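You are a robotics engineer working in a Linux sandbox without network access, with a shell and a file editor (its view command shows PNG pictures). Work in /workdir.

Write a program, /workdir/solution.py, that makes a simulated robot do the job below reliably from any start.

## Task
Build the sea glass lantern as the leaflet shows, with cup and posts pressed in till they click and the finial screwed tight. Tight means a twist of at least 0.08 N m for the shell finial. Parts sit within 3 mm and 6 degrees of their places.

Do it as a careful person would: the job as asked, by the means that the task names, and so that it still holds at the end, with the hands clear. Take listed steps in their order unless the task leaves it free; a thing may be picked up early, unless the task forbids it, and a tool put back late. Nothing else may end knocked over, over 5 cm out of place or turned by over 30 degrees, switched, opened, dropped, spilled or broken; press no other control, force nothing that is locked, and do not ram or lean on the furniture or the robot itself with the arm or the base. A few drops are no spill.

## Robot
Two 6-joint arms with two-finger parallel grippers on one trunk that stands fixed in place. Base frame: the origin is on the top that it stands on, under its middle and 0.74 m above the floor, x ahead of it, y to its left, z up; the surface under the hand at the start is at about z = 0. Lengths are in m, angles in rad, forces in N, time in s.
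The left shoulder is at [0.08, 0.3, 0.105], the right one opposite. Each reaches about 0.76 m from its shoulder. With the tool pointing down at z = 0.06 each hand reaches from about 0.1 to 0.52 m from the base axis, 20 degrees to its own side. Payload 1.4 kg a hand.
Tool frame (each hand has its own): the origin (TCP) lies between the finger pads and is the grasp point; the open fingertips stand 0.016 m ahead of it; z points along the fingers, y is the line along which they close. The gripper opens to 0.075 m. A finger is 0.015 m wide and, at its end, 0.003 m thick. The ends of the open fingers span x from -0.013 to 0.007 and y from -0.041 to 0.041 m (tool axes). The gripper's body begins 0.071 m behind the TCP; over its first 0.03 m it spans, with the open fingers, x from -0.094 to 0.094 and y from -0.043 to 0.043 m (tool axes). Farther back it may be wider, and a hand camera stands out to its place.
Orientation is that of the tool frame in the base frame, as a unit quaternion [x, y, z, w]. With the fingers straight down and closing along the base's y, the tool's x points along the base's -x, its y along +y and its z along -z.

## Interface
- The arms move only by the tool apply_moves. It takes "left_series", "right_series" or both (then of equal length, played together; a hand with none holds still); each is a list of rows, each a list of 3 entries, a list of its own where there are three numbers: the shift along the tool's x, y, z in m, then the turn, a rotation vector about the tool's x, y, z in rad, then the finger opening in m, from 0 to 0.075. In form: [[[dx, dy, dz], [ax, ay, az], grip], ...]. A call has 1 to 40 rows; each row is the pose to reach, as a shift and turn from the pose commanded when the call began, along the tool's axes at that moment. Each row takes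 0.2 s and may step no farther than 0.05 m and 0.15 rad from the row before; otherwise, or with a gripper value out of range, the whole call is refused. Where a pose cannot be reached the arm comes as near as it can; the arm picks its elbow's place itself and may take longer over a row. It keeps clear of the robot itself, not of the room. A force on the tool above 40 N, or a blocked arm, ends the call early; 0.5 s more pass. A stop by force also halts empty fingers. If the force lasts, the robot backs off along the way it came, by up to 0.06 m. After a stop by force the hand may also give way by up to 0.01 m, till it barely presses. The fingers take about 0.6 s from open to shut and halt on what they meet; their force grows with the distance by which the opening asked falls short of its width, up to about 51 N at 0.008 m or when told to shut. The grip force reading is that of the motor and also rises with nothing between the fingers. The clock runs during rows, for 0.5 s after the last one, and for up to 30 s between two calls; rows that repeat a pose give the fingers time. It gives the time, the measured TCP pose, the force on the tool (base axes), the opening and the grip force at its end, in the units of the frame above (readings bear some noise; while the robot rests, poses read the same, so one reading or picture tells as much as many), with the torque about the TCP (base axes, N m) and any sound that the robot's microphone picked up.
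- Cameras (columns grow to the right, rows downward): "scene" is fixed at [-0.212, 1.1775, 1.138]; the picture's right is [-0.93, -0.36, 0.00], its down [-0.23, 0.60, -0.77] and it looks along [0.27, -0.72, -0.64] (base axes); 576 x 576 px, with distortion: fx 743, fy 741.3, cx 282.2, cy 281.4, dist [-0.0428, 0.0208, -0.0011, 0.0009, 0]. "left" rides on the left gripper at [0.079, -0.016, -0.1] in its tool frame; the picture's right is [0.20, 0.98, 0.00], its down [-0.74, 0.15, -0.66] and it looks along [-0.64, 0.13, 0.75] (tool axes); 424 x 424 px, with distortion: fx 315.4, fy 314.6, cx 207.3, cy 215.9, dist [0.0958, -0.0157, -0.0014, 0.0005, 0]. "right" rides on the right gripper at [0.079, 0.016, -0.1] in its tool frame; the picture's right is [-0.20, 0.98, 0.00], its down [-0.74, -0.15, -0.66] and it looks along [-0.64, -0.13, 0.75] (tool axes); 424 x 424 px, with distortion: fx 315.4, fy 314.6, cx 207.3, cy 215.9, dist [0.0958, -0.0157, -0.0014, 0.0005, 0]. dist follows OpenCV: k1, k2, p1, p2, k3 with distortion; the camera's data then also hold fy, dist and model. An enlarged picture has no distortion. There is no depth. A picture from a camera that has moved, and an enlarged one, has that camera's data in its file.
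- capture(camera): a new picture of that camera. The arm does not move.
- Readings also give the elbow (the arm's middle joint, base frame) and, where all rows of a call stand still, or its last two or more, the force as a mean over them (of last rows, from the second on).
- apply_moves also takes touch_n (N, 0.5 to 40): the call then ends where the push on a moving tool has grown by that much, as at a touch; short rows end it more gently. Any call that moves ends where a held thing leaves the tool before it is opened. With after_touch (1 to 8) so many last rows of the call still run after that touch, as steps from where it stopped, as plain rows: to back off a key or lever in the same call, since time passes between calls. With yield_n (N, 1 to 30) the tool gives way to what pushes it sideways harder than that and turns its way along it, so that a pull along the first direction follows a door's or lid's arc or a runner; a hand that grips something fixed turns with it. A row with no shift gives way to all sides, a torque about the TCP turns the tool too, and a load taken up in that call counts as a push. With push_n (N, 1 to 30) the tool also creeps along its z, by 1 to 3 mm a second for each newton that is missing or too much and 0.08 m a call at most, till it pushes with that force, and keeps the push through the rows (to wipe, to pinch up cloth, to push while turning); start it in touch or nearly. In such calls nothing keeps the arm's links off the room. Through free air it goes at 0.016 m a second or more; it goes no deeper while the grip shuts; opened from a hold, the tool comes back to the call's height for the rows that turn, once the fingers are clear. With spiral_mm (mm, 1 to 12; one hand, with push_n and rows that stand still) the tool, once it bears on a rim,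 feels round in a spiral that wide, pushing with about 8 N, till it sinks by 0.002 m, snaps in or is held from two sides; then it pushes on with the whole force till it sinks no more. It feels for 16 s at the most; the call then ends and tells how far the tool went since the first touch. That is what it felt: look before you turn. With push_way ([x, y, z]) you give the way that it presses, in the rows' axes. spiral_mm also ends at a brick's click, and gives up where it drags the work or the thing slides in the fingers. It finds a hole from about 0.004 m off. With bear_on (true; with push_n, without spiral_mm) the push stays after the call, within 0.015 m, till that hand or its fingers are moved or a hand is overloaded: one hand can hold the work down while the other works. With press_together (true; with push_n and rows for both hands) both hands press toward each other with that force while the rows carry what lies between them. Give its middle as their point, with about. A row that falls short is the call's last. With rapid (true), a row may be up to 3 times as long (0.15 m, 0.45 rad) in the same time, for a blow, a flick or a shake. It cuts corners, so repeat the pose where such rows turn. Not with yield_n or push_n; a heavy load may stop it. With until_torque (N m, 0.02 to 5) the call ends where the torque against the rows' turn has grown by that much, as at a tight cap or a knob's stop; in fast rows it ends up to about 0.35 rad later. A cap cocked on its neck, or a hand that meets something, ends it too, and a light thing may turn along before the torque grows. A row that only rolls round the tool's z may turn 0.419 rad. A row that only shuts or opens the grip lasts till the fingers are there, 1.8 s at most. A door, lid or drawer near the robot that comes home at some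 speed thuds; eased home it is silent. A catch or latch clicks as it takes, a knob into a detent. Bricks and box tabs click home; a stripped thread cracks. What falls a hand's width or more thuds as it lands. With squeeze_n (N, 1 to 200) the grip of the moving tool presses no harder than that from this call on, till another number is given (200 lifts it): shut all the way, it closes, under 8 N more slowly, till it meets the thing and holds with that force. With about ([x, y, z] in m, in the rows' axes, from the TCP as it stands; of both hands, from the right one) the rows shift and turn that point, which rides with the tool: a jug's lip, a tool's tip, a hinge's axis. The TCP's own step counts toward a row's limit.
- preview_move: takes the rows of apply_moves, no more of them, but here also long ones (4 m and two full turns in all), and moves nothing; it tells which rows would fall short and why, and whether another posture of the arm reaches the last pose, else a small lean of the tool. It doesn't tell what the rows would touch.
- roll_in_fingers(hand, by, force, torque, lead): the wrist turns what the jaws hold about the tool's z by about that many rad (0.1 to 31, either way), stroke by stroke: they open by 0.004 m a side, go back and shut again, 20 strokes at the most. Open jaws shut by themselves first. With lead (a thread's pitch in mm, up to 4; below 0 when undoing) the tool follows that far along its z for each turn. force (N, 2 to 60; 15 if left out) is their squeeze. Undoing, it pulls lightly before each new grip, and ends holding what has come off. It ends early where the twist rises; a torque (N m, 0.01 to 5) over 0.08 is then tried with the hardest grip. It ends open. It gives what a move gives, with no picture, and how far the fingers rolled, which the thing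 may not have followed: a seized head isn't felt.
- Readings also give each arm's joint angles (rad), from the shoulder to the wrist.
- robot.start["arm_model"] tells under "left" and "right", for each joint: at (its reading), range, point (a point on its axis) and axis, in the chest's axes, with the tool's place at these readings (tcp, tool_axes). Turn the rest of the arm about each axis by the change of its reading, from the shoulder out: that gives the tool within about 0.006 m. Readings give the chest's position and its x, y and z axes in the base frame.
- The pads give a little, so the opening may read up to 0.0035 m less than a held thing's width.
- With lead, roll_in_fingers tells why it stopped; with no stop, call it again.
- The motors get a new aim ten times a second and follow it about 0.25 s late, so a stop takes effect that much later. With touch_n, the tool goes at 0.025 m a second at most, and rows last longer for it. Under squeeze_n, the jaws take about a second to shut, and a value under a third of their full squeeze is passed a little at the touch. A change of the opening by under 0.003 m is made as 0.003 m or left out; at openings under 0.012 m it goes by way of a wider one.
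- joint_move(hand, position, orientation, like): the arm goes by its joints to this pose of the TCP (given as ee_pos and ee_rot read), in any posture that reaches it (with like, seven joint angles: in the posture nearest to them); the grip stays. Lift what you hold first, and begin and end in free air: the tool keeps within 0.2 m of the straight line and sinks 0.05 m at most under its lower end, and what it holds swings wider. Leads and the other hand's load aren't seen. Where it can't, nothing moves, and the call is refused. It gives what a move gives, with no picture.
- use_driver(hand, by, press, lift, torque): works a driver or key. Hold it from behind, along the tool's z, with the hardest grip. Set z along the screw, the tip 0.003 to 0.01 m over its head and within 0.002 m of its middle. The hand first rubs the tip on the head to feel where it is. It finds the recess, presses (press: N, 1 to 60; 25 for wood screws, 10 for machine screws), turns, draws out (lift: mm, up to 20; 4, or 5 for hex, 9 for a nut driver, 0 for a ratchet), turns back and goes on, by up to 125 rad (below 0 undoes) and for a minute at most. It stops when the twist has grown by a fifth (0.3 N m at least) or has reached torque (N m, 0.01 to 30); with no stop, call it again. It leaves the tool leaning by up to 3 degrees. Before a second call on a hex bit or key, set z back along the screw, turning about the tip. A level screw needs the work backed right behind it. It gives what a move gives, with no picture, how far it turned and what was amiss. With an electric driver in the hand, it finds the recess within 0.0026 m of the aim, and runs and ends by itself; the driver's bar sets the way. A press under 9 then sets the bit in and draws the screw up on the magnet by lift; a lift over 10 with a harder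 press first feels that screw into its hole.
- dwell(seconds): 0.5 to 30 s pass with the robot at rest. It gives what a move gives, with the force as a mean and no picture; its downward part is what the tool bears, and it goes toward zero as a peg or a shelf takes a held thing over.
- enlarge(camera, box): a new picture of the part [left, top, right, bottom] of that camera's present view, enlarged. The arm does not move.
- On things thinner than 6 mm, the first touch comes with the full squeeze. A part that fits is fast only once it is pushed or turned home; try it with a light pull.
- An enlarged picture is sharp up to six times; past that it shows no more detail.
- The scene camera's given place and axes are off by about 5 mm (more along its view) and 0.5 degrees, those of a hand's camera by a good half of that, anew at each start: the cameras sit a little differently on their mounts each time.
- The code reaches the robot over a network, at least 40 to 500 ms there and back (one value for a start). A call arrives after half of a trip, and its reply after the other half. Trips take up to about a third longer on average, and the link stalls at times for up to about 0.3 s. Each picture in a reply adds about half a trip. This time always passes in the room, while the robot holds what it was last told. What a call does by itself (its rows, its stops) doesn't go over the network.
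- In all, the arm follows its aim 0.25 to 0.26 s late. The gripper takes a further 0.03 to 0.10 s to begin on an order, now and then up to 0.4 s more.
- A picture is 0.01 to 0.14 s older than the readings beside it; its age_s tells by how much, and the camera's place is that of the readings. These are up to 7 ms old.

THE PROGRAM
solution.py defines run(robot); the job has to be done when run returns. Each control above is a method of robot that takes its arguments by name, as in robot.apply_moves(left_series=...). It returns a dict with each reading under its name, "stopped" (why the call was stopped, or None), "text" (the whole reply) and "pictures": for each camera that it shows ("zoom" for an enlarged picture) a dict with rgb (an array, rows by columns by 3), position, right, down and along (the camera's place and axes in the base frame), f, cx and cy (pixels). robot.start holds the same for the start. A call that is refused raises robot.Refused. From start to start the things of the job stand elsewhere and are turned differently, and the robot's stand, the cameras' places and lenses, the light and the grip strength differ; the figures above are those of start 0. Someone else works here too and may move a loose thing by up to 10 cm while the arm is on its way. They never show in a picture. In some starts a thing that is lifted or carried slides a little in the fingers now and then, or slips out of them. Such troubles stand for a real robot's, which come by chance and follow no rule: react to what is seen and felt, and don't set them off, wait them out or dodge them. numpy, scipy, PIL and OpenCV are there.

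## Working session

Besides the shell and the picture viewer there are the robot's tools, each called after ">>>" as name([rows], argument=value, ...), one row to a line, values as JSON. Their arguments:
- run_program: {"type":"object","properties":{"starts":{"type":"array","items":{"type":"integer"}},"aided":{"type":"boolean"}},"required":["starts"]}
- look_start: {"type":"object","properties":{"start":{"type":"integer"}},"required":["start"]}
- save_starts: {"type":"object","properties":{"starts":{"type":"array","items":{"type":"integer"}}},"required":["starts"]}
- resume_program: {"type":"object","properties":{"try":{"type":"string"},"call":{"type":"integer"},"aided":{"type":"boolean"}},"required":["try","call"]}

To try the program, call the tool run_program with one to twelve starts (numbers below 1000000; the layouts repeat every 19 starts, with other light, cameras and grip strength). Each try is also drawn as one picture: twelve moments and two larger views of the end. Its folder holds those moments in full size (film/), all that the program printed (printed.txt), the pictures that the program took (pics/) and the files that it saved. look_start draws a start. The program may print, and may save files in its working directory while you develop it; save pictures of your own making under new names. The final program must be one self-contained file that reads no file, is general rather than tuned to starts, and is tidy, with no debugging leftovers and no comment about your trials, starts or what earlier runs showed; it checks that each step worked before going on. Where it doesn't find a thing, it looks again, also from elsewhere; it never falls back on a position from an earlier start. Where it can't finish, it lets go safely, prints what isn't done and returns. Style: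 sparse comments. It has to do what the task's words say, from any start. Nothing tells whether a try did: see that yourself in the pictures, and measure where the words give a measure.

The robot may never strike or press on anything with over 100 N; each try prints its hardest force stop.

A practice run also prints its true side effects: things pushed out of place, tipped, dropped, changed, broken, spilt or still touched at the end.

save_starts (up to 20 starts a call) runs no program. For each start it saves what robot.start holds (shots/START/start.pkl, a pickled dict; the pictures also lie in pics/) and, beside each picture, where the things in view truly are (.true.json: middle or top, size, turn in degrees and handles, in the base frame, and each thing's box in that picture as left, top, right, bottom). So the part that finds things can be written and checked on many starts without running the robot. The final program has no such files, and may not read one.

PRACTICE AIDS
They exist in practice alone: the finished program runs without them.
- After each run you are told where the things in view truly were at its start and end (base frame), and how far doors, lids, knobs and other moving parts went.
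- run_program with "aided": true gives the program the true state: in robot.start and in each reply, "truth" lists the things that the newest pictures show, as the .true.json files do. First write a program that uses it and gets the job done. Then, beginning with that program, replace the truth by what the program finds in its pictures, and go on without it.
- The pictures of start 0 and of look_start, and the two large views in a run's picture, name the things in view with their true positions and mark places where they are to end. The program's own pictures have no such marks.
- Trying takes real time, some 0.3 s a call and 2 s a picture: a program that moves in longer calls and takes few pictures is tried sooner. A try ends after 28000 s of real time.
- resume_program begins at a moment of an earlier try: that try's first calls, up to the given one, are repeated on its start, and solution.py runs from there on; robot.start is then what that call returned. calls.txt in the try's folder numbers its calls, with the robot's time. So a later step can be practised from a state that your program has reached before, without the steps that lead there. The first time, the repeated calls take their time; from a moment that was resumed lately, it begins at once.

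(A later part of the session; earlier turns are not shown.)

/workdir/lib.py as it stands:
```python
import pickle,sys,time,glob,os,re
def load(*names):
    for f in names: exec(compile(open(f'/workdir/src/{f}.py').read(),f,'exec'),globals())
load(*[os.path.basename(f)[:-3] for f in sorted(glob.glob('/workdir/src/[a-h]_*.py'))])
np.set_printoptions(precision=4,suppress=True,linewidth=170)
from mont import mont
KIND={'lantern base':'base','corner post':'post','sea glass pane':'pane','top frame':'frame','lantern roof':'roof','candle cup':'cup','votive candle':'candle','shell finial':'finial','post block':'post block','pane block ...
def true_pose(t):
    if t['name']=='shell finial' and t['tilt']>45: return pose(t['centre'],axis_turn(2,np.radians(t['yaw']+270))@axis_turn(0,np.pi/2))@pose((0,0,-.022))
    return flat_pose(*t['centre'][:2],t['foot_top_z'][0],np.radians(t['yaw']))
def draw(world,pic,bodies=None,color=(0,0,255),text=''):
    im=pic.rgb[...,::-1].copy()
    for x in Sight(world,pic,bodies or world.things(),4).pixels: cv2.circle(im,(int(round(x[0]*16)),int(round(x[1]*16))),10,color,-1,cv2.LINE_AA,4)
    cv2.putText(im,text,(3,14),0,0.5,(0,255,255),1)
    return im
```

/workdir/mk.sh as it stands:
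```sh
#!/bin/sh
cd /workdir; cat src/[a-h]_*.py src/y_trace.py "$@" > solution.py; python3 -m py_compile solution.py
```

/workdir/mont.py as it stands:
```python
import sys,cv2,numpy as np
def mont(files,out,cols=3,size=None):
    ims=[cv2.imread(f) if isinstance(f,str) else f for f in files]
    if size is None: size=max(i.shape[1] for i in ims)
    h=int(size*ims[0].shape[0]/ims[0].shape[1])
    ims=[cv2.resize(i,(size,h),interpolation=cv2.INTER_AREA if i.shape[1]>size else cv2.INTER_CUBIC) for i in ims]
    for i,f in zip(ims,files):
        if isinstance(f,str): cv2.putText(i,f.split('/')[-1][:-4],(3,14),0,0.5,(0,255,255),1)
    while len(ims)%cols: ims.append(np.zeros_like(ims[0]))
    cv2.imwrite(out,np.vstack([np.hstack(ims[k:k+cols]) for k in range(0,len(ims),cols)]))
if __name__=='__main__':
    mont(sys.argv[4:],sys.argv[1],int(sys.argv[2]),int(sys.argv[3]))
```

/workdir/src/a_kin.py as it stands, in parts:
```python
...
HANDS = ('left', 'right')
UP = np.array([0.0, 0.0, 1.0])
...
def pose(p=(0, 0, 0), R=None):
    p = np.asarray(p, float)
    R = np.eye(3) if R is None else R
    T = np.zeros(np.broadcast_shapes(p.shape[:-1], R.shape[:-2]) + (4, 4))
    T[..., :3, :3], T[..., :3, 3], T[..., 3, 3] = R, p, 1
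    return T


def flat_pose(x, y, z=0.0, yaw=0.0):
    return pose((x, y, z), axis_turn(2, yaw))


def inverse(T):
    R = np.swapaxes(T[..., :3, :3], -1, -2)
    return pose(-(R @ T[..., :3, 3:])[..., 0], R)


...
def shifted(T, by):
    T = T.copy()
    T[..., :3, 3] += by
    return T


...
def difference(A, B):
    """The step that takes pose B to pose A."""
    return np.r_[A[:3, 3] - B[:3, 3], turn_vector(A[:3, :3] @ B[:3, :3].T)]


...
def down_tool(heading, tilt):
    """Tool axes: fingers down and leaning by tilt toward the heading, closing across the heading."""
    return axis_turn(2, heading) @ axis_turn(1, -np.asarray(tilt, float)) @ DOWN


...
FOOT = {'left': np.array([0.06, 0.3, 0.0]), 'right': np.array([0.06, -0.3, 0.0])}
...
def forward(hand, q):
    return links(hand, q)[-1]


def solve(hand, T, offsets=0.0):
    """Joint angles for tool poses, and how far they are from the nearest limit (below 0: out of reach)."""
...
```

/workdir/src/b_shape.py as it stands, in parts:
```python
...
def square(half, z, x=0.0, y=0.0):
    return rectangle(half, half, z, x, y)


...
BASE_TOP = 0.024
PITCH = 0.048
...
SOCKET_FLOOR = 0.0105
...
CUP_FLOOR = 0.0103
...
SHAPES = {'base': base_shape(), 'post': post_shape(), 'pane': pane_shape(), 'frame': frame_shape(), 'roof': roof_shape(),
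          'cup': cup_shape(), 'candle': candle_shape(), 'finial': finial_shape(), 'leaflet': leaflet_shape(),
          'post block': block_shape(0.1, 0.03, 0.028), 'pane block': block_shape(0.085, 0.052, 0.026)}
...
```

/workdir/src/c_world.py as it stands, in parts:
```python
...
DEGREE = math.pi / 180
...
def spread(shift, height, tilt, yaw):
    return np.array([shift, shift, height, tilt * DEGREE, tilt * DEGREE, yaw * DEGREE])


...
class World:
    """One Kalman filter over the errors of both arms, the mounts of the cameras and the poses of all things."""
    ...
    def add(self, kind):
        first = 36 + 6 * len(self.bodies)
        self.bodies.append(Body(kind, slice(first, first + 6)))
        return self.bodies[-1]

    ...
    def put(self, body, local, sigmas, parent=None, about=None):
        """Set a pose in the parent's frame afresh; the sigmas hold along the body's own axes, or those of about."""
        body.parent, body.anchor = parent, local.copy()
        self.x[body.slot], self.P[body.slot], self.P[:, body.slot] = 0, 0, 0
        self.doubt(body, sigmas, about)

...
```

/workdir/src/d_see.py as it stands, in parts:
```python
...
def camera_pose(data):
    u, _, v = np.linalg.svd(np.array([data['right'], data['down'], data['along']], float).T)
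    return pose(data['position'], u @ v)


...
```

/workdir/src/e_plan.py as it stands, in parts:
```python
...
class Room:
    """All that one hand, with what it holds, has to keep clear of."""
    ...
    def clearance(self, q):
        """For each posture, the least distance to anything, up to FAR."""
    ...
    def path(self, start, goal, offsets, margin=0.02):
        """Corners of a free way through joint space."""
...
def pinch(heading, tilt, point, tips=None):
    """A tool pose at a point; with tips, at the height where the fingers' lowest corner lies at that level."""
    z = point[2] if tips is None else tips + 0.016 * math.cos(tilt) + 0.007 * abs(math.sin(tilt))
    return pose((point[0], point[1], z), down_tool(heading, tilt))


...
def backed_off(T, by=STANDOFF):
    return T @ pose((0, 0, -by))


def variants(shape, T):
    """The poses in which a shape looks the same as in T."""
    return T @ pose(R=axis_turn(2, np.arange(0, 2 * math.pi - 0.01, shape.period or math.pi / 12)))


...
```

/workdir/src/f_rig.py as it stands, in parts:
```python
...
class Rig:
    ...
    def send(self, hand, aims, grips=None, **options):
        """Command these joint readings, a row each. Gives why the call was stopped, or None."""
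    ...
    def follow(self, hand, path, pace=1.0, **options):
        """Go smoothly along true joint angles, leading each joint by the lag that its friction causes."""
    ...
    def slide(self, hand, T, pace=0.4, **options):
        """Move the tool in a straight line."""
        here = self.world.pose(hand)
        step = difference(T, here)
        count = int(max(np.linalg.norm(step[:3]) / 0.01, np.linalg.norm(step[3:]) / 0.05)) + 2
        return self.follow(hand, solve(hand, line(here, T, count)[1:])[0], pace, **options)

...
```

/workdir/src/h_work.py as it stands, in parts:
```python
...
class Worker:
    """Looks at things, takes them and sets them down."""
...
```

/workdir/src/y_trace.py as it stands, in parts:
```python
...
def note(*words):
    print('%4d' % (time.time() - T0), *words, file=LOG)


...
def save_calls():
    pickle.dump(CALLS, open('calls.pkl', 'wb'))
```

```bash
cd /workdir; python3 - <<'E'
exec(open('lib.py').read())
import json
np.set_printoptions(precision=1,suppress=True,linewidth=170)
C=pickle.load(open('runs/009_start4/calls.pkl','rb'))
fs=sorted(glob.glob('runs/009_start4/pics/*.json'))
lines=[l.split() for l in open('runs/009_start4/calls.txt')]
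k=-1; n=0
pj=[f for f in fs if not os.path.basename(f).startswith('000') and 'true' not in f]
ref={}
for l in lines[:110]:
    if l[3]=='apply_moves': k+=1
    else:
        d=json.load(open(pj[n])); n+=1
        h=C[k]['hand']
        if 'scene' in pj[n-1]: continue
        M=inverse(forward(h,C[k]['q']))@camera_pose(d)
        ref.setdefault(h,M)
        print(k,h[0],os.path.basename(pj[n-1]),'lag',(C[k]['aim']-C[k]['q'])*1000,'mount',M[:3,3]*1000,difference(M,ref[h])[3:]*1000)
E
```

```text
4 l 009_left.json lag [-5.8 -9.5 12.2 -9.6  9.2 -9.8] mount [ 78.4 -17.2 -99.4] [0. 0. 0.]
5 l 012_left.json lag [  2.9  10.5 -13.    8.2  -6.    2.3] mount [ 78.6 -16.3 -99. ] [-1.5  1.5  1.5]
6 l 015_left.json lag [ 4.3 -5.5  4.5  6.  -7.4 -0.3] mount [ 78.9 -16.9 -99.3] [ 0.  -0.3 -1.9]
8 l 019_left.json lag [ -5.3   9.9 -10.7   4.7   7.7  -6.5] mount [ 79.6 -16.2 -99.2] [-1.7 -0.   0.9]
9 l 022_left.json lag [ -4.5  -3.1   7.5 -13.9  10.6   7.7] mount [ 78.4 -15.7 -99.2] [-1.7  0.5 -0.5]
10 l 025_left.json lag [  3.2   2.9 -10.1   7.   -8.3  -8.8] mount [ 78.6 -15.5 -99.2] [ 0.6  1.5 -0.7]
11 l 027_left.json lag [-11.6  12.8  -5.3  -9.9  13.3   8.8] mount [ 78.8 -16.2 -99. ] [1.8 2.1 0.6]
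12 l 030_left.json lag [  5.6   9.5 -10.3   8.3 -11.6   7. ] mount [ 77.6 -16.4 -99.3] [-1.2  0.7  0.8]
13 l 033_left.json lag [ -7.  -10.3   8.7   7.9   8.1  -6.7] mount [ 78.7 -15.6 -99.2] [-0.4 -1.4  2.2]
16 r 039_right.json lag [ 5.8 -0.6 -9.3  8.  10.8 -7.4] mount [  78.4   15.8 -100.5] [0. 0. 0.]
18 r 043_right.json lag [ -3.9  -4.7 -15.7  12.9   6.  -11.1] mount [ 79.5  15.6 -99.7] [-0.6  0.9 -3.8]
19 r 046_right.json lag [-8.2 -0.3  3.9  9.8  9.2  8.4] mount [ 77.9  16.2 -99.6] [ 0.3 -1.6 -4.3]
21 r 050_right.json lag [ 3.4  7.3 -8.6  5.4 -5.  13.1] mount [ 78.7  16.8 -99.4] [-2.4 -0.6 -3.8]
22 r 052_right.json lag [  6.   11.8 -10.9   6.7 -10.4  -5.5] mount [ 78.4  16.8 -99.5] [-3.2 -0.3 -4.3]
23 r 055_right.json lag [ -7.9 -10.8   8.1   4.2  -7.2  -0.9] mount [ 79.3  16.7 -99.4] [-0.8  0.3 -3.5]
24 r 057_right.json lag [-1.2 -7.8  7.6 -5.3  8.5 -3.6] mount [ 79.1  15.2 -99.8] [-0.5  0.3 -2. ]
25 r 060_right.json lag [  5.5  19.9 -21.3  15.2  -7.7  -5. ] mount [ 77.9  16.4 -99.2] [ 1.9 -0.5 -3.7]
26 r 062_right.json lag [-5.6 -8.8  6.9 -6.3 -6.5  5.1] mount [ 79.5  16.6 -99.8] [-1.7  0.5 -2.1]
28 r 066_zoom.json lag [  4.8  17.  -18.2  10.8  -3.3  -8.1] mount [ 78.6  16.7 -99.2] [-2.3  1.7 -4.2]
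29 r 068_zoom.json lag [-1.9 11.1  9.6 -4.4  8.6 -4.1] mount [ 79.6  16.5 -99.2] [-2.6 -0.8 -4.4]
39 r 081_zoom.json lag [ -6.5 -10.6  -4.9   0.2  -6.1   8.8] mount [ 78.8  16.7 -98.9] [-3.3 -0.6 -4. ]
61 r 108_zoom.json lag [  8.7  17.7 -21.   11.   -4.5  -6. ] mount [ 78.8  16.4 -99.6] [-1.5  1.2 -3.8]
62 r 110_zoom.json lag [ 3.4 19.5 -2.   2.   0.1  2.6] mount [ 79.1  16.5 -99. ] [-0.7  0.6 -4.4]
67 r 117_zoom.json lag [ -4.2  -6.9 -23.   12.6  -1.6  -2.6] mount [  78.9   16.3 -100.5] [-1.9 -0.5 -3.9]
69 l 120_zoom.json lag [ -6.1   5.4  20.7 -58.3 -12.3  27.6] mount [ 79.7 -15.3 -99.7] [-0.3 -1.1 -0.7]
70 l 123_zoom.json lag [ -6.8 -11.5  15.7 -19.7   9.    8.9] mount [ 78.4 -14.7 -99.9] [-0.3 -0.3  1.3]
77 l 132_zoom.json lag [ -7.2  12.1 -13.6   5.1  10.   11.3] mount [ 78.3 -16.3 -98.9] [-0.9  1.   0.8]
78 l 134_zoom.json lag [ 4.3  7.3 10.6 -7.   8.2 -4.1] mount [ 78.4 -16.4 -98.8] [-0.6  1.3 -0.2]
```

```bash
cd /workdir; python3 - <<'E'
exec(open('lib.py').read())
np.set_printoptions(precision=1,suppress=True,linewidth=170)
C=pickle.load(open('runs/009_start4/calls.pkl','rb'))
for i,c in enumerate(C):
    lag=(c['aim']-c['q'])*1000
    if np.abs(lag).max()>17 and not 30<=i<=58: print(i,c['hand'][0],c['clock'],'lag',lag,'q',np.round(c['q'],2).tolist(),c['F'],c['M'],c['gap'])
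print(C[69]['text'])
E
grep -n "take\|miss\|CUT" runs/009_start4/log.txt | cut -c1-200
```

```text
7 l 38.0 lag [ -3.5  13.4 -19.4   6.    3.7 -13.6] q [-0.76, 0.29, 1.38, 1.42, -0.06, -1.29] [-4.2, 3.4, -2.6] [-0.05, 0.03, 0.06] 0.0751
25 r 135.4 lag [  5.5  19.9 -21.3  15.2  -7.7  -5. ] q [0.17, 0.24, 1.85, 1.39, 0.57, -1.53] [-4.3, -1.5, -0.5] [0.08, -0.04, 0.0] 0.0751
27 r 145.0 lag [  5.3   2.9 -19.4  -6.   -8.8  -3.3] q [0.01, -0.61, 1.76, 1.25, -0.01, 0.02] [-0.2, -1.4, -2.0] [0.01, 0.07, 0.06] 0.0751
28 r 148.3 lag [  4.8  17.  -18.2  10.8  -3.3  -8.1] q [1.01, 0.47, 1.34, 1.33, -0.01, -0.12] [-1.6, -5.2, -1.6] [0.03, 0.03, 0.03] 0.0262
60 r 207.0 lag [-18.7  -8.6  -7.6   7.7  13.4  20.7] q [0.02, -0.6, 1.75, 1.25, -0.02, 0.01] [0.5, 2.6, -2.0] [-0.02, -0.06, -0.07] 0.0
61 r 210.2 lag [  8.7  17.7 -21.   11.   -4.5  -6. ] q [0.6, 0.73, 0.94, 1.29, -0.02, -0.06] [-5.7, -4.5, -1.5] [0.03, 0.03, 0.01] 0.0721
62 r 212.4 lag [ 3.4 19.5 -2.   2.   0.1  2.6] q [0.6, 0.77, 1.02, 1.18, -0.02, -0.06] [0.5, 0.0, 2.2] [-0.04, 0.04, 0.0] 0.0721
67 r 221.2 lag [ -4.2  -6.9 -23.   12.6  -1.6  -2.6] q [0.59, 0.81, 0.98, 1.19, -0.03, -0.05] [-6.8, -4.2, -4.2] [0.05, -0.01, 0.06] 0.0462
69 l 228.7 lag [ -6.1   5.4  20.7 -58.3 -12.3  27.6] q [-0.19, -0.14, 2.05, 0.26, -1.4, -0.25] [-0.9, 1.4, 1.0] [0.06, 0.1, 0.06] 0.0751
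70 l 232.2 lag [ -6.8 -11.5  15.7 -19.7   9.    8.9] q [-0.4, -0.41, 2.34, -0.23, -1.01, 1.1] [2.0, -0.7, 1.2] [0.04, 0.01, -0.04] 0.0751
72 r 239.2 lag [ -5.7  12.7 -22.1  13.7  -7.2  -0.9] q [0.59, 0.8, 0.99, 1.18, -0.03, -0.05] [-6.4, -3.3, -1.8] [0.02, -0.02, 0.07] 0.0462
74 r 242.7 lag [  8.5 -15.6  16.4 -20.3   3.4  -1. ] q [0.59, 0.81, 1.08, 1.1, -0.03, -0.06] [0.0, 0.1, 0.0] [0.05, 0.02, 0.0] 0.0721
75 r 245.0 lag [  3.7 -25.5  11.1  -7.    0.4  -3.6] q [0.6, 0.78, 0.88, 1.33, -0.03, -0.06] [-0.9, -1.8, -2.0] [0.0, -0.03, 0.03] 0.0721
83 l 264.1 lag [ -3.9  -9.7   7.2 -17.9 -12.7  -5.5] q [-0.7, -0.36, 1.71, 0.84, -0.09, -0.03] [1.3, -1.3, 2.0] [0.01, 0.11, 0.08] 0.0192
84 r 268.9 lag [ 7.4 11.5 -0.8 14.4 10.3 24.8] q [0.16, -0.11, 2.12, -0.02, 1.37, 0.97] [-0.9, -0.4, 1.9] [-0.01, 0.1, -0.08] 0.0721
86 r 277.0 lag [  4.6  -0.6 -14.2  10.2 -18.5   1.6] q [-0.0, -0.61, 1.75, 1.25, 0.0, 0.03] [1.1, 1.4, -1.5] [0.05, -0.06, -0.02] 0.0721
98 r 302.0 lag [  1.4  17.  -27.9  17.5   2.    1.3] q [0.28, 0.49, 1.22, 1.25, -0.07, -0.26] [-4.7, -2.2, -4.1] [0.04, -0.03, -0.01] 0.0022
99 r 305.6 lag [  5.7  -8.4   2.4 -19.5   3.8   8.8] q [0.72, -0.36, 1.7, 0.84, 0.06, 0.07] [1.9, 1.8, 3.9] [-0.05, 0.09, -0.07] 0.0022
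103 r 322.8 lag [ -4.2  20.  -21.6  11.1  -9.2  -5.7] q [0.27, 0.48, 1.22, 1.24, -0.07, -0.27] [-3.4, -1.2, -2.2] [0.01, -0.03, 0.05] 0.0022
104 r 324.8 lag [ -0.7  35.5  32.9 -36.   -6.4   7.5] q [0.27, 0.46, 1.3, 1.16, -0.07, -0.27] [4.1, 1.3, 12.0] [-0.01, 0.5, -0.06] 0.0022
106 r 328.3 lag [  3.5  -7.  -18.7  15.8  -7.5  -2.7] q [0.29, 0.47, 1.12, 1.37, -0.07, -0.28] [0.0, -1.8, -2.4] [0.02, -0.04, 0.02] 0.0221
114 r 343.5 lag [  1.5 -18.2 -10.1  10.5   2.3   1.6] q [0.06, 0.02, 2.0, 1.13, -0.02, -0.05] [-0.2, 0.3, -4.8] [-0.01, -0.05, -0.03] 0.0335
115 r 347.5 lag [  6.2   4.1 -25.9 -32.8   3.6   9.5] q [0.72, -0.36, 1.71, 0.85, 0.06, 0.07] [-0.7, -2.4, -5.1] [-0.04, 0.07, -0.01] 0.0335
129 l 390.1 lag [-10.   -7.5 -15.5 -22.2  -0.4   8.1] q [-0.69, -0.37, 1.71, 0.84, -0.11, -0.03] [0.9, 0.7, -3.1] [0.09, -0.01, 0.0] 0.0211
130 r 395.0 lag [  0.   17.2 -22.1  37.9  11.4  38.1] q [0.2, -0.19, 1.66, 1.37, 1.33, 1.7] [-2.4, 0.9, -3.9] [-0.06, -0.02, -0.02] 0.0575
132 r 402.8 lag [  8.5  -4.8  -3.1 -17.6 -14.2  -6. ] q [0.0, -0.6, 1.74, 1.26, -0.0, 0.03] [-1.0, -0.7, -2.1] [-0.01, 0.03, 0.05] 0.0575
clock: 228.7
left_ee_pos: [0.3282, 0.0838, 0.2439]
left_ee_rot: [0.443, 0.592, -0.559, 0.376]
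left_force: [-0.9, 1.4, 1.0]
left_ft_torque: [0.06, 0.1, 0.06]
left_finger_gap: 0.0751
left_grasp_force: 0.0
left_joint angles: [0.188, -0.14, 0.0, 2.049, 0.253, 0.166, -0.248]
left_elbow: [0.044, 0.303, 0.3661]
right_ee_pos: [0.2962, -0.0783, 0.2949]
right_ee_rot: [-0.358, 0.809, 0.179, 0.43]
right_force: [1.8, 1.0, 2.1]
right_ft_torque: [-0.05, 0.05, -0.02]
right_finger_gap: 0.0462
right_grasp_force: 27.2
right_joint angles: [0.73, -0.361, 0.0, 1.698, 0.836, 1.504, -0.068]
right_elbow: [0.0051, -0.3491, 0.352]
left joints allow a turn about the tool's z of: [1.92, -2.443]
chest position: [-0.0, 0.0, 0.1051]
chest axes: [[1.0, 0.0, 0.0], [0.0, 1.0, 0.0], [0.0, 0.0, 1.0]]
65:  93 take base right tilt 0 [ 0.99  0.52  1.55  1.07 -0.   -0.15]
68: 101    miss [-1.3  -0.39 -5.89  1.54 -7.29  0.26] gap 11.3 57.6
89: 144 take cup right tilt 10 [ 0.59  0.8   1.1   1.07 -0.01 -0.08]
92: 153    miss [-0.22 -1.13  0.79  0.11 -0.17  1.53] gap 46.2 27.9
96: 182 take post left tilt 15 [-0.26  0.28  1.57  1.05  0.09  0.36]
99: 188    miss [-0.72 -0.1  -1.45  1.93 -4.36 -1.15] gap 19.2 57.1
103: 225 take pane right tilt 11 [ 0.26  0.48  1.35  1.12 -0.06 -0.29]
106: 234    miss [-0.83  0.83 -0.3  -3.45 -3.24  2.19] gap 2.2 56.9
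110: 273 take roof right tilt 0 [ 0.05  0.03  2.1   1.    0.   -0.08]
113: 280    miss [-1.06  0.74  0.16  1.24 -0.45 -3.57] gap 33.5 57.1
117: 312 take frame left tilt 0 [ 0.29 -0.1   2.37  0.88  0.   -0.35]
120: 318    miss [-0.01  0.57  0.64 -0.53 -1.67  0.87] gap 21.1 56.8
```

```bash
cd /workdir; cat > t_feas.py <<'E'
exec(open('lib.py').read())
st=pickle.load(open('shots/4/start.pkl','rb'))
def pane_grasps():
    return [(pinch(0,t,(x,0,z)),t,x,z) for t in np.arange(10,66,5)*DEGREE for z in (0.088,0.08,0.072,0.064) for x in (0,0.012,0.024)]
G=pane_grasps()
# which grasps are collision free when seated
w=World(st); base=w.add('base'); w.put(base,flat_pose(0.35,-0.3),spread(0,0,0,0))
for x,y,_ in square(PITCH,0): w.put(w.add('post'),flat_pose(x,y,SOCKET_FLOOR),spread(0,0,0,0),base)
w.put(w.add('candle'),flat_pose(0,0,BASE_TOP+CUP_FLOOR+0.006),spread(0,0,0,0),base)
for x in(-PITCH,PITCH): w.put(w.add('pane'),flat_pose(x,0,BASE_TOP,math.pi/2),spread(0,0,0,0),base)
room=Room(w,'right',0.018,(),())
ok=[]
for T,t,x,z in G:
    S=w.pose(base)@flat_pose(0,PITCH,BASE_TOP)@T
    q=solve('right',np.array([S,backed_off(S,0.02),backed_off(S,0.04)]))[0]; c=room.clearance(q).min()
    if c>0.004: ok.append((T,t,x,z)); 
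print([(round(t/DEGREE),round(x*1000),round(z*1000)) for T,t,x,z in ok])
tools=np.array([o[0] for o in ok])
for rise in (0.114,0.125):
  print('rise',rise)
  for r in np.arange(0.2,0.58,0.04):
    row=[]
    for yaw in np.arange(0,46,5):
        B=flat_pose(0.06+r,-0.3,0,yaw*DEGREE); worst=9
        for k in range(4):
            seat=B@flat_pose(0,0,0,k*math.pi/2)@flat_pose(0,PITCH,BASE_TOP)
            goals=variants(SHAPES['pane'],seat)
            T=(goals[:,None]@tools).reshape(-1,4,4)
            q,rm=solve('right',np.stack([T,shifted(T,rise*UP)],1))
            rm=np.minimum(rm,1.3-np.abs(q[...,4]))
            worst=min(worst,rm.min(1).max())
        row.append('%5.2f'%worst)
    print('%.2f'%r,*row)
E
python3 t_feas.py
```

```text
[(10, 0, 88), (10, 0, 80), (10, 0, 72), (15, 0, 88), (15, 0, 80), (15, 0, 72), (20, 0, 88), (20, 0, 80), (20, 0, 72), (20, 0, 64), (25, 0, 88), (25, 12, 88), (25, 0, 80), (25, 12, 80), (25, 0, 72), (25, 0, 64), (30, 0, 88), (30, 12, 88), (30, 0, 80), (30, 12, 80), (30, 0, 72), (30, 12, 72), (30, 12, 64), (35, 0, 88), (35, 12, 88), (35, 0, 80), (35, 12, 80), (35, 12, 72), (35, 12, 64), (40, 0, 88), (40, 12, 88), (40, 0, 80), (40, 12, 80), (40, 12, 72), (45, 0, 88), (45, 12, 88), (45, 12, 80), (50, 0, 88), (50, 12, 88), (50, 12, 80), (55, 12, 88)]
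rise 0.114
0.20 -0.21 -0.19 -0.16 -0.12 -0.06 -0.01  0.05  0.12  0.16  0.22
0.24 -0.16 -0.14 -0.10 -0.05  0.01  0.07  0.12  0.19  0.27  0.36
0.28 -0.17 -0.14 -0.09 -0.04  0.02  0.08  0.16  0.27  0.37  0.44
0.32 -0.25 -0.21 -0.15 -0.08 -0.01  0.08  0.20  0.33  0.42  0.48
0.36 -0.52 -0.39 -0.28 -0.18 -0.07  0.07  0.21  0.35  0.44  0.50
0.40 -0.48 -0.46 -0.42 -0.39 -0.24 -0.00  0.18  0.33  0.45  0.50
0.44 -0.43 -0.41 -0.38 -0.33 -0.30 -0.30 -0.06  0.23  0.40  0.52
0.48 -0.49 -0.47 -0.42 -0.30 -0.30 -0.30 -0.30 -0.30 -0.09  0.20
0.52 -0.45 -0.42 -0.38 -0.32 -0.30 -0.30 -0.30 -0.30 -0.30 -0.30
0.56 -0.41 -0.38 -0.33 -0.30 -0.30 -0.30 -0.30 -0.30 -0.30 -0.30
rise 0.125
0.20 -0.25 -0.23 -0.20 -0.16 -0.10 -0.04  0.01  0.08  0.12  0.18
0.24 -0.21 -0.18 -0.14 -0.09 -0.03  0.03  0.08  0.14  0.23  0.32
0.28 -0.23 -0.19 -0.14 -0.09 -0.03  0.03  0.12  0.22  0.33  0.43
0.32 -0.32 -0.27 -0.21 -0.13 -0.06  0.03  0.16  0.28  0.39  0.46
0.36 -0.54 -0.52 -0.39 -0.26 -0.14  0.01  0.16  0.30  0.42  0.48
0.40 -0.49 -0.47 -0.44 -0.40 -0.36 -0.08  0.11  0.27  0.41  0.50
0.44 -0.47 -0.43 -0.39 -0.35 -0.30 -0.30 -0.30  0.11  0.32  0.46
0.48 -0.51 -0.49 -0.44 -0.36 -0.30 -0.30 -0.30 -0.30 -0.30  0.07
0.52 -0.46 -0.44 -0.39 -0.33 -0.30 -0.30 -0.30 -0.30 -0.30 -0.30
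0.56 -0.42 -0.40 -0.35 -0.30 -0.30 -0.30 -0.30 -0.30 -0.30 -0.30
```

```bash
cd /workdir; cat > src/x_settle.py <<'E'
def run(robot):
    k=Worker(robot); w=k.world; rig=k.rig
    try:
        for h in HANDS:
            rig.slide(h,shifted(w.pose(h),[-0.04,0,0.035]))
            rig.follow(h,[solve(h,pose(FOOT[h]+(0.2,0,0.27),down_tool(0,0.75)))[0]])
        h='left'
        def lag(tag): note(tag,'t%.1f'%rig.reply['clock'],(rig.aim[h]-w.q[h])*1000,rig.reply[h+'_force'])
        for P,hd,t in (((0.45,0.25,0.2),0,0.5),((0.25,0.05,0.2),-0.8,0.3),((0.42,0.1,0.21),-0.3,0.6)):
            rig.follow(h,[solve(h,pose(P,down_tool(hd,t)))[0]]); lag('long')
            for n in (1,1,5): rig.send(h,[rig.aim[h]]*n); lag(' still')
            for d in (-0.01,-0.004,-0.004,-0.004,0.004,0.004,0.004,0.004,0.004):
                q=w.q[h]; a=rig.aim[h]
                rig.send(h,[solve(h,shifted(forward(h,a),d*UP))[0]]*2); note('  step',d,'lag',(rig.aim[h]-w.q[h])*1000,'daim',(rig.aim[h]-a)*1000,'dq',(w.q[h]-q)*1000,difference(forward(h,w.q[h]),forward(h,q))[:3]*1000)
            rig.send(h,[rig.aim[h]]*5); lag(' still')
            rig.follow(h,[solve(h,pose(FOOT[h]+(0.2,0,0.27),down_tool(0,0.75)))[0]]); lag('home')
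            rig.send(h,[rig.aim[h]]*3); lag(' still')
    finally: save_calls()
E
./mk.sh src/x_settle.py
```

```text
(no output)
```

>>> run_program(starts=[4])

```text
start 4: the program ran to its end; ended at 72 s after 52 calls; force stops 0; side effects: none; picture: runs/010_start4/film.png
truly, at the start (base frame, m): lantern base middle [0.259, -0.081, 0.017], turned -131.0 degrees; sea glass pane middle [0.442, -0.192, 0.057], turned -1.0 degrees; sea glass pane middle [0.44, -0.272, 0.057], turned -1.0 degrees; sea glass pane middle [0.441, -0.232, 0.057], turned -1.0 degrees; sea glass pane middle [0.439, -0.312, 0.057], turned -1.0 degrees; votive candle middle [0.241, 0.094, 0.025], turned -68.0 degrees; top frame middle [0.218, 0.315, 0.006], turned -3.0 degrees; lantern roof middle [0.282, -0.287, 0.03], turned -2.0 degrees; corner post middle [0.407, 0.208, 0.07], turned -83.0 degrees; corner post middle [0.412, 0.158, 0.07], turned -83.0 degrees; corner post middle [0.418, 0.109, 0.07], turned -83.0 degrees; corner post middle [0.424, 0.059, 0.07], turned -83.0 degrees; candle cup middle [0.442, -0.044, 0.012], turned 89.0 degrees; shell finial middle [0.475, -0.465, 0.014], turned -96.0 degrees; pane block middle [0.44, -0.252, 0.013], turned -91.0 degrees; post block middle [0.415, 0.134, 0.014], turned -83.0 degrees
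truly, at the end (base frame, m): lantern base middle [0.259, -0.081, 0.017], turned -131.0 degrees; sea glass pane middle [0.442, -0.192, 0.057], turned -1.0 degrees; sea glass pane middle [0.44, -0.272, 0.057], turned -1.0 degrees; sea glass pane middle [0.441, -0.232, 0.057], turned -1.0 degrees; sea glass pane middle [0.439, -0.312, 0.057], turned -1.0 degrees; votive candle middle [0.241, 0.094, 0.025], turned -68.0 degrees; top frame middle [0.218, 0.315, 0.006], turned -3.0 degrees; lantern roof middle [0.282, -0.287, 0.03], turned -2.0 degrees; corner post middle [0.407, 0.208, 0.07], turned -83.0 degrees; corner post middle [0.412, 0.158, 0.07], turned -83.0 degrees; corner post middle [0.418, 0.109, 0.07], turned -83.0 degrees; corner post middle [0.424, 0.059, 0.07], turned -83.0 degrees; candle cup middle [0.442, -0.044, 0.012], turned 89.0 degrees; shell finial middle [0.475, -0.465, 0.014], turned -96.0 degrees; pane block middle [0.44, -0.252, 0.013], turned -91.0 degrees; post block middle [0.415, 0.134, 0.014], turned -83.0 degrees
```

```bash
cd /workdir; sed 's/  */ /g; s/\.\([0-9]\)[0-9]/.\1/g' runs/010_start4/log.txt | cut -c1-170
```

```text
 6 long t11.8 [ -7.7 11.7 -10.7 -9.4 7.1 7.6] [-3.7, 1.0, -3.0]
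 6 still t12.7 [-6.8 11.0 -9.8 -9.9 4.7 7.3] [-4.5, 1.2, -2.5]
 7 still t13.5 [ -7.8 11.2 -9.6 -10.0 7.1 7.6] [-3.6, 1.0, -2.4]
 8 still t15.2 [ -7.5 10.7 -9.0 -10.1 7.0 7.4] [-4.2, 1.5, -3.1]
 8 step -0.0 lag [-6.9 1.1 4.9 -8.3 5.9 7.3] daim [ 0. -11.5 55.1 -43.6 0. 0. ] dq [ -0.6 -1.9 41.1 -45.4 1.1 0.1] [ 3.6 -0.6 -8.9]
 9 step -0.04 lag [ -6.9 -2.1 5.8 -10.3 6.4 7.0] daim [ 0. -4.0 21.2 -17.1 -0. -0. ] dq [ 0.0 -0.7 20.3 -15.1 -0.5 0.2] [-0. -0.1 -5.1]
 10 step -0.04 lag [ -5.9 -7.2 6.8 -10.3 4.5 6.3] daim [ 0. -3.7 20.7 -17.0 -0. -0. ] dq [ -1.0 1.4 19.7 -17.0 1.9 0.6] [ 0.6 -0.2 -5.6]
 10 step -0.04 lag [ -6.4 -9.8 6.8 -12.1 5.3 6.5] daim [ 0. -3.4 20.2 -16.8 -0. -0. ] dq [ 0.5 -0.8 20.2 -15.1 -0.8 -0.1] [-0.2 0.1 -5.1]
 11 step 0.04 lag [ -5.5 -6.6 -12.7 4.2 4.9 5.7] daim [ 0. 3.4 -20.2 16.8 -0. -0. ] dq [-0.8 0.2 -0.7 0.5 0.4 0.7] [-0. -0.3 0.1]
 11 step 0.04 lag [ -5.1 -1.2 -15.0 13.8 5.0 5.7] daim [ 0. 3.7 -20.7 17.0 0. 0. ] dq [ -0.4 -1.7 -18.4 7.4 -0.1 -0.0] [ 1.4 -0.4 6.1]
 12 step 0.04 lag [ -4.6 1.3 -17.2 15.3 4.5 5.5 ] daim [ 0. 4.0 -21.2 17.1 -0. -0. ] dq [ -0.5 1.4 -19.0 15.6 0.4 0.2] [-0.2 -0.1 4.4]
 13 step 0.04 lag [ -5.1 5.7 -12.8 15.0 5.6 6.0] daim [ -0. 4.3 -21.6 17.3 0. 0. ] dq [ 0.5 -0.0 -26.0 17.6 -1.1 -0.5] [0.3 0. 7.1]
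 13 step 0.04 lag [ -5.3 9.2 -15.4 14.2 5.7 6.2 ] daim [ 0. 4.6 -22.2 17.5 -0. -0. ] dq [ 0.1 1.2 -19.6 18.3 -0.1 -0.1] [-0.9 0.2 4.4]
 14 still t26.2 [ -5.1 8.7 -14.8 14.1 5.6 5.9] [-2.8, 0.7, -2.4]
 15 home t28.7 [ 5.1 -1.9 3.1 10.6 -4.9 -5.2] [0.7, -2.7, 2.6]
 16 still t29.9 [ 5.1 -1.7 2.6 10.9 -4.9 -5.2] [1.0, -1.7, 2.0]
 18 long t32.8 [-6.3 8.8 -6.7 3.0 4.2 3.1] [-0.2, 3.1, -3.9]
 18 still t33.6 [-5.8 8.7 -6.6 2.9 4.0 2.6] [-0.2, 3.1, -2.9]
 19 still t34.5 [-5.8 8.7 -6.6 2.9 4.0 2.6] [-1.4, 3.2, -1.5]
 20 still t36.1 [-5.6 8.4 -6.3 2.9 4.0 2.4] [-0.5, 2.7, -2.1]
 20 step -0.0 lag [-4.8 -2.3 10.9 -9.6 5.3 3.2] daim [ 0. -11.9 54.5 -42.6 -0. 0. ] dq [ -0.8 -1.0 37.2 -29.9 -1.2 -0.7] [ 0.2 -1. -8.9]
 21 step -0.04 lag [ -3.6 -7.0 13.4 -10.6 4.1 1.3] daim [ 0. -4.2 21.0 -16.8 -0. -0. ] dq [ -1.1 0.4 18.5 -15.8 1.1 1.8] [ 0.2 -0.7 -4.7]
 21 step -0.04 lag [ -4.3 -8.8 12.2 -11.9 4.6 1.8] daim [ 0. -3.9 20.6 -16.6 -0. -0. ] dq [ 0.6 -2.1 21.8 -15.3 -0.4 -0.5] [-0.1 0.4 -4.9]
 22 step -0.04 lag [ -3.5 -12.2 8.0 -7.1 3.6 1.1] daim [ -0. -3.6 20.2 -16.5 -0. -0. ] dq [ -0.7 -0.3 24.4 -21.4 0.9 0.6] [ 0.3 -0.6 -6. ]
 23 step 0.04 lag [ -4.0 -9.1 -10.9 7.1 4.7 1.4] daim [ 0. 3.6 -20.2 16.5 -0. 0. ] dq [ 0.4 0.6 -1.3 2.3 -1.1 -0.2] [-0.2 0.2 0.1]
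 23 step 0.04 lag [ -4.1 -5.2 -13.8 7.7 3.8 1.6] daim [ -0. 3.9 -20.6 16.6 0. 0. ] dq [ 0.0 0.0 -17.7 15.9 0.9 -0.2] [-0.2 0.6 4.4]
 24 step 0.04 lag [ -3.6 -1.3 -16.2 13.6 4.2 2.1] daim [ 0. 4.2 -21.0 16.8 0. 0. ] dq [ -0.4 0.3 -18.6 10.9 -0.4 -0.4] [ 0.3 -0.7 4.7]
 24 step 0.04 lag [ -5.0 2.9 -11.3 9.9 6.0 3.2] daim [ 0. 4.5 -21.4 16.9 -0. -0. ] dq [ 1.3 0.2 -26.3 20.6 -1.8 -1.1] [-0.1 0.4 6.5]
 25 step 0.04 lag [ -3.2 5.9 -12.0 9.2 4.5 1.8] daim [ 0. 4.8 -21.9 17.0 -0. -0. ] dq [ -1.7 1.8 -21.2 17.7 1.5 1.4] [-0.6 0.2 4.7]
 26 still t47.2 [ -3.0 5.6 -11.7 9.2 4.4 1.6] [-1.2, 3.5, -3.6]
 27 home t50.0 [10.2 -5.9 7.5 -9.8 -7.8 -3.5] [1.0, -2.3, 1.0]
 28 still t51.3 [ 13.4 -5.7 6.9 -9.5 -12.7 -7.0] [0.7, -3.0, 2.3]
 30 long t54.0 [ -1.6 8.3 -8.5 -13.3 3.6 -0.7] [-2.2, 2.9, -2.6]
 30 still t54.8 [ -1.3 8.1 -8.2 -13.3 3.5 -0.9] [-3.1, 2.6, -2.7]
 31 still t55.6 [ -1.3 8.1 -8.2 -13.3 3.5 -0.9] [-2.3, 3.6, -2.4]
 31 still t57.3 [ -0.7 9.6 -10.4 -10.9 2.5 -1.1] [-1.7, 3.1, -1.9]
 32 step -0.0 lag [ -1.2 -3.1 13.2 -16.9 3.2 -0.1] daim [ 0. -11.6 55.3 -43.6 0. -0. ] dq [ 0.4 1.0 31.7 -37.7 -0.7 -0.9] [ 3.2 -1.8 -7.5]
 33 step -0.04 lag [ -0.3 -6.8 10.6 -13.8 1.5 -1.1] daim [ 0. -4.0 21.2 -17.1 -0. -0. ] dq [ -0.9 -0.3 23.8 -20.2 1.6 0.9] [ 0.5 -0.5 -6. ]
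 33 step -0.04 lag [ -2.6 -10.6 14.7 -15.6 3.5 0.4] daim [ -0. -3.7 20.8 -17.0 -0. 0. ] dq [ 2.3 0.0 16.7 -15.2 -2.0 -1.6] [ 0.9 0.3 -4.3]
 34 step -0.04 lag [ -0.5 -13.4 11.6 -14.7 2.5 0.0] daim [ 0. -3.4 20.3 -16.8 0. 0. ] dq [ -2.0 -0.5 23.4 -17.7 1.0 0.3] [-0.4 -0.6 -6.1]
 35 step 0.04 lag [-0.8 -9.8 -8.4 1.7 2.7 0.2] daim [ 0. 3.4 -20.3 16.8 -0. 0. ] dq [ 0.2 -0.1 -0.2 0.3 -0.1 -0.2 ] [-0. 0.1 0.1]
 35 step 0.04 lag [-1.4 -7.2 -0.6 1.1 3.2 -0.0] daim [ -0. 3.7 -20.8 17.0 0. 0. ] dq [ 0.5 1.1 -28.6 17.6 -0.5 0.3] [ 0.9 -0.4 7.7]
 36 step 0.04 lag [-1.6 -3.1 -0.4 2.8 3.2 0.6] daim [ 0. 4.0 -21.2 17.1 0. -0. ] dq [ 0.2 -0.0 -21.5 15.4 0.0 -0.7] [0.1 0.1 5.9]
 36 step 0.04 lag [-1.5 2.0 -1.3 1.6 4.2 0.7] daim [ 0. 4.4 -21.7 17.3 -0. -0. ] dq [ -0.1 -0.7 -20.8 18.4 -1.0 -0.1] [-0.9 0.3 5.6]
 37 step 0.04 lag [-2.1 6.4 -9.3 9.6 2.6 0.4] daim [ 0. 4.7 -22.2 17.5 -0. 0. ] dq [ 0.5 0.3 -14.2 9.5 1.6 0.3] [0.3 0.4 3.8]
 38 still t68.3 [-2.2 6.0 -8.9 9.5 2.7 0.5] [-2.9, 1.2, -2.7]
 39 home t71.0 [ -2.5 -11.0 18.2 1.7 1.4 -0.2] [1.4, -1.2, 1.4]
 40 still t72.2 [ -2.5 -10.8 17.6 2.1 1.4 -0.2] [1.2, -0.6, 0.5]
```

```bash
cd /workdir; python3 - <<'E'
exec(open('lib.py').read())
np.set_printoptions(precision=1,suppress=True,linewidth=170)
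C=pickle.load(open('runs/010_start4/calls.pkl','rb'))
D=[]
for i,c in enumerate(C):
    h=c['hand']; a=np.array(eval(re.search(h+r'_joint angles: (.*)',c['text']).group(1)))
    q=np.array([-a[0],a[1],a[3],a[4],a[5]-np.pi/2,a[6]])
    D.append(difference(forward(h,c['q']),forward(h,q)))
    if 36<=i<=50: print(i,'enc lag',(c['aim']-q)*1000,'pose-enc',(c['q']-q)*1000,D[-1]*1000)
print(np.mean(D,0)*1000,np.std(D,0)*1000)
E
```

```text
36 enc lag [ -1.2   9.1  -8.9 -12.1   3.2  -1.2] pose-enc [ 0.4  0.7 -0.4  1.2 -0.5 -0.5] [-0.1  0.2 -0.3  0.7  1.4 -0.2]
37 enc lag [ -1.2   9.1  -8.9 -12.1   3.2  -1.2] pose-enc [ 0.2  1.  -0.6  1.3 -0.3 -0.3] [-0.1  0.1 -0.3  0.7  1.4 -0.2]
38 enc lag [ -1.2   9.1  -8.9 -12.1   3.2  -1.2] pose-enc [ 0.2  1.  -0.6  1.3 -0.3 -0.3] [-0.1  0.1 -0.3  0.7  1.4 -0.2]
39 enc lag [ -1.2   9.1  -8.9 -12.1   3.2  -1.2] pose-enc [-0.4 -0.5  1.5 -1.1  0.7 -0.1] [-0.1 -0.  -0.2  0.5 -0.4 -0.1]
40 enc lag [ -1.2  -2.6  13.4 -14.8   3.2   0.8] pose-enc [ 0.1  0.5  0.2  2.1 -0.   0.9] [-0.4  0.2 -0.5  1.   2.7  0.8]
41 enc lag [ -1.2  -6.7  11.7 -14.9   3.2  -1.2] pose-enc [-0.9  0.1  1.  -1.1  1.6 -0.1] [ 0.  -0.1 -0.3  1.2 -0.6 -0. ]
42 enc lag [ -2.2 -10.4  13.5 -14.    3.2   0.8] pose-enc [ 0.5  0.2 -1.2  1.7 -0.4  0.3] [-0.1  0.2  0.2 -0.1  0.8  0.5]
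43 enc lag [ -1.2 -11.9  10.8 -15.8   3.2   0.8] pose-enc [-0.6  1.6 -0.8 -1.1  0.6  0.7] [ 0.4 -0.4 -0.2 -0.1 -0.4  0.3]
44 enc lag [-1.2 -8.4 -9.5  1.   3.2  0.8] pose-enc [-0.4  1.4 -1.  -0.7  0.5  0.5] [ 0.4 -0.3 -0.1 -0.1 -0.4  0.3]
45 enc lag [-1.2 -6.7 -2.3  3.1  3.2  0.8] pose-enc [ 0.2  0.6 -1.7  2.  -0.1  0.8] [-0.1  0.1  0.1 -0.1  1.   0.8]
46 enc lag [-1.2 -2.6 -0.6  2.2  3.2  0.8] pose-enc [ 0.4  0.6 -0.2 -0.6 -0.   0.1] [ 0.3  0.  -0.1 -0.2 -0.1  0.5]
47 enc lag [-1.2  1.8 -1.3  2.6  3.2 -1.2] pose-enc [ 0.3 -0.2  0.   0.9 -1.1 -2. ] [-0.2  0.2 -0.   0.7  0.7 -1.9]
48 enc lag [-2.2  4.6 -8.6  9.1  3.2  0.8] pose-enc [-0.1 -1.8  0.8 -0.6  0.5  0.3] [-0.2  0.1  0.5 -0.6 -1.5  0.5]
49 enc lag [-2.2  4.6 -8.6  9.1  3.2  0.8] pose-enc [ 0.1 -1.5  0.4 -0.5  0.5  0.2] [-0.1  0.1  0.5 -0.6 -1.5  0.5]
50 enc lag [ -2.1 -11.1  19.    1.7   1.2  -0.1] pose-enc [ 0.5  0.   0.8 -0.1 -0.3  0.2] [-0.   0.  -0.2 -0.4  0.7  0.4]
[ 0.1  0.2  0.   0.6 -0.1 -0.1] [0.2 1.8 0.3 3.  1.1 3.5]
```

```bash
cd /workdir; cat src/x_pos.py; cat tools_layouts.py | head -30; python3 - <<'E'
import json
print(json.load(open('/workdir/shots/4/pics/000_scene.true.json')))
E
```

```text
def run(robot):
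    g=Rig(robot); w=g.world; rng=np.random.default_rng(0); out=[]
    for h in HANDS:
        s=np.sign(FOOT[h][1])
        g.slide(h,shifted(w.pose(h),[-0.04,0,0.035]))
        g.follow(h,[solve(h,pose(FOOT[h]+[0.22,0.1*s,0.24],down_tool(0.4*s,0.6)))[0]])
    note(g.reply['text'])
    for h in HANDS:
        s=np.sign(FOOT[h][1]); T=pose([0.25,0.05*s,0.24],down_tool(-0.7*s,0.6))
        g.follow(h,[solve(h,T)[0]])
        tip=np.array([0.055,0,0.08])
        for k in range(36):
            mode=k%4
            goal=shifted(w.pose(h),np.r_[rng.normal(0,0.0012,2),-0.001 if k%8<4 else 0.001])
            qg=solve(h,goal)[0]; qg=qg-w.joint_errors(h,qg); errs=[]
            err=lambda: (apply(forward(h,w.q[h]),tip)-apply(forward(h,qg),tip))*1000
            e0=err()
            if mode==0:
                for i in range(3):
                    e=qg-w.q[h]; aim=np.where(abs(e)>0.001,qg+np.sign(e)*FRICTION_LAG+g.bias[h],g.aim[h]); g.send(h,[aim]*2); errs.append(err())
            elif mode==1:
                c=qg+g.bias[h]
                for i in range(3):
                    g.send(h,[c+FRICTION_LAG*a*(-1)**j for j,a in enumerate(np.linspace(3,0.5,12))]+[c]); errs.append(err()); c=c+(qg-w.q[h])*0.7
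            elif mode==2:
                c=qg.copy(); d=np.array([1,1,1,1,1,1])*0.022
                for i in range(3):
                    a=c+FRICTION_LAG+g.bias[h]; g.send(h,[a-d*1.3,a-d*1.3,a-d*.8,a-d*.5,a-d*.25,a-d*.1,a,a]); errs.append(err()); c=c+(qg-w.q[h])*0.8
            else:
                for i in range(3):
                    J=jacobian(h,w.q[h],apply(forward(h,w.q[h]),tip))[:2,3:5]; dq=np.linalg.solve(J,-err()[:2]/1000); aim=g.aim[h].copy()
                    aim[3:5]=np.where(abs(dq)>0.0007,w.q[h][3:5]+dq+np.sign(dq)*FRICTION_LAG[3:5]+g.bias[h][3:5],aim[3:5]); g.send(h,[aim]*2); errs.append(err())
            q1=w.q[h]; 
            if k<8:
                g.send(h,[g.aim[h]]*3); a=err(); g.picture(h); note('rest',errs[-1],a,err())
            out.append((h,mode,e0,errs))
        g.follow(h,[solve(h,pose(FOOT[h]+[0.22,0.1*s,0.24],down_tool(0.4*s,0.6)))[0]])
    for m in range(4):
        E=np.array([o[3] for o in out if o[1]==m]); print(m,'median xy',np.median(np.linalg.norm(E[...,:2],axis=2),0),'p85',np.percentile(np.linalg.norm(E[...,:2],axis=2),85,axis=0))
    print(g.bias); save_calls()
import json,pickle
for s in range(19):
    t=json.load(open(f'shots/{s}/pics/000_scene.true.json'))['things']
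    print('--- start',s)
    seen={}
    for x in t:
        seen.setdefault(x['name'],[]).append(x)
    for n,l in seen.items():
        print('  %-16s'%n, ' | '.join('%s y%.0f t%.0f'%(x['centre'],x['yaw'],x['tilt']) for x in l), l[0]['size'])
d=pickle.load(open('shots/0/start.pkl','rb'))
for k,v in d.items():
    if k=='pictures':
        for c,p in v.items(): print(c,{a:(b if a!='rgb' else b.shape) for a,b in p.items()})
    else: print(k,repr(v))
{'time_s': 0.0, 'things': [{'name': 'lantern base', 'centre': [0.259, -0.081, 0.017], 'size': [0.14, 0.14, 0.033], 'yaw': -131.0, 'tilt': 0, 'foot_top_z': [0.0, 0.033], 'box': [270, 226, 339, 293]}, {'name': 'sea glass pane', 'centre': [0.442, -0.192, 0.057], 'size': [0.087, 0.003, 0.098], 'yaw': -1.0, 'tilt': 0, 'foot_top_z': [0.008, 0.106], 'box': [282, 137, 307, 186]}, {'name': 'sea glass pane', 'centre': [0.44, -0.272, 0.057], 'size': [0.087, 0.003, 0.098], 'yaw': -1.0, 'tilt': 0, 'foot_top_z': [0.008, 0.106], 'box': [309, 121, 337, 166]}, {'name': 'sea glass pane', 'centre': [0.441, -0.232, 0.057], 'size': [0.087, 0.003, 0.098], 'yaw': -1.0, 'tilt': 0, 'foot_top_z': [0.008, 0.106], 'box': [296, 128, 323, 176]}, {'name': 'sea glass pane', 'centre': [0.439, -0.312, 0.057], 'size': [0.087, 0.003, 0.098], 'yaw': -1.0, 'tilt': 0, 'foot_top_z': [0.008, 0.106], 'box': [325, 111, 351, 157]}, {'name': 'votive candle', 'centre': [0.241, 0.094, 0.025], 'size': [0.04, 0.04, 0.05], 'yaw': -68.0, 'tilt': 0, 'foot_top_z': [0.0, 0.05], 'box': [235, 300, 255, 324]}, {'name': 'top frame', 'centre': [0.218, 0.315, 0.006], 'size': [0.122, 0.122, 0.012], 'yaw': -3.0, 'tilt': 0, 'foot_top_z': [0.0, 0.012], 'box': [142, 346, 207, 431]}, {'name': 'lantern roof', 'centre': [0.282, -0.287, 0.03], 'size': [0.11, 0.11, 0.059], 'yaw': -2.0, 'tilt':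 0, 'foot_top_z': [0.0, 0.059], 'box': [336, 171, 404, 232]}, {'name': 'corner post', 'centre': [0.407, 0.208, 0.07], 'size': [0.02, 0.02, 0.124], 'yaw': -83.0, 'tilt': 0, 'foot_top_z': [0.008, 0.132], 'box': [137, 263, 161, 291]}, {'name': 'corner post', 'centre': [0.412, 0.158, 0.07], 'size': [0.02, 0.02, 0.124], 'yaw': -83.0, 'tilt': 0, 'foot_top_z': [0.008, 0.132], 'box': [157, 246, 180, 275]}, {'name': 'corner post', 'centre': [0.418, 0.109, 0.07], 'size': [0.02, 0.02, 0.124], 'yaw': -83.0, 'tilt': 0, 'foot_top_z': [0.008, 0.132], 'box': [175, 230, 197, 260]}, {'name': 'corner post', 'centre': [0.424, 0.059, 0.07], 'size': [0.02, 0.02, 0.124], 'yaw': -83.0, 'tilt': 0, 'foot_top_z': [0.008, 0.132], 'box': [195, 214, 214, 244]}, {'name': 'candle cup', 'centre': [0.442, -0.044, 0.012], 'size': [0.047, 0.047, 0.024], 'yaw': 89.0, 'tilt': 0, 'foot_top_z': [0.0, 0.024], 'box': [231, 197, 252, 218]}, {'name': 'shell finial', 'centre': [0.475, -0.465, 0.014], 'size': [0.028, 0.028, 0.044], 'yaw': -96.0, 'tilt': 90, 'foot_top_z': [0.0, 0.028], 'box': [372, 93, 384, 107]}, {'name': 'pane block', 'centre': [0.44, -0.252, 0.013], 'size': [0.17, 0.104, 0.026], 'yaw': -91.0, 'tilt': 0, 'foot_top_z': [0.0, 0.026], 'box': [271, 135, 357, 197]}, {'name': 'post block', 'centre': [0.415, 0.134, 0.014], 'size': [0.2, 0.06, 0.028], 'yaw': -83.0, 'tilt': 0, 'foot_top_z': [0.0, 0.028], 'box': [137, 226, 227, 305]}]}
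```

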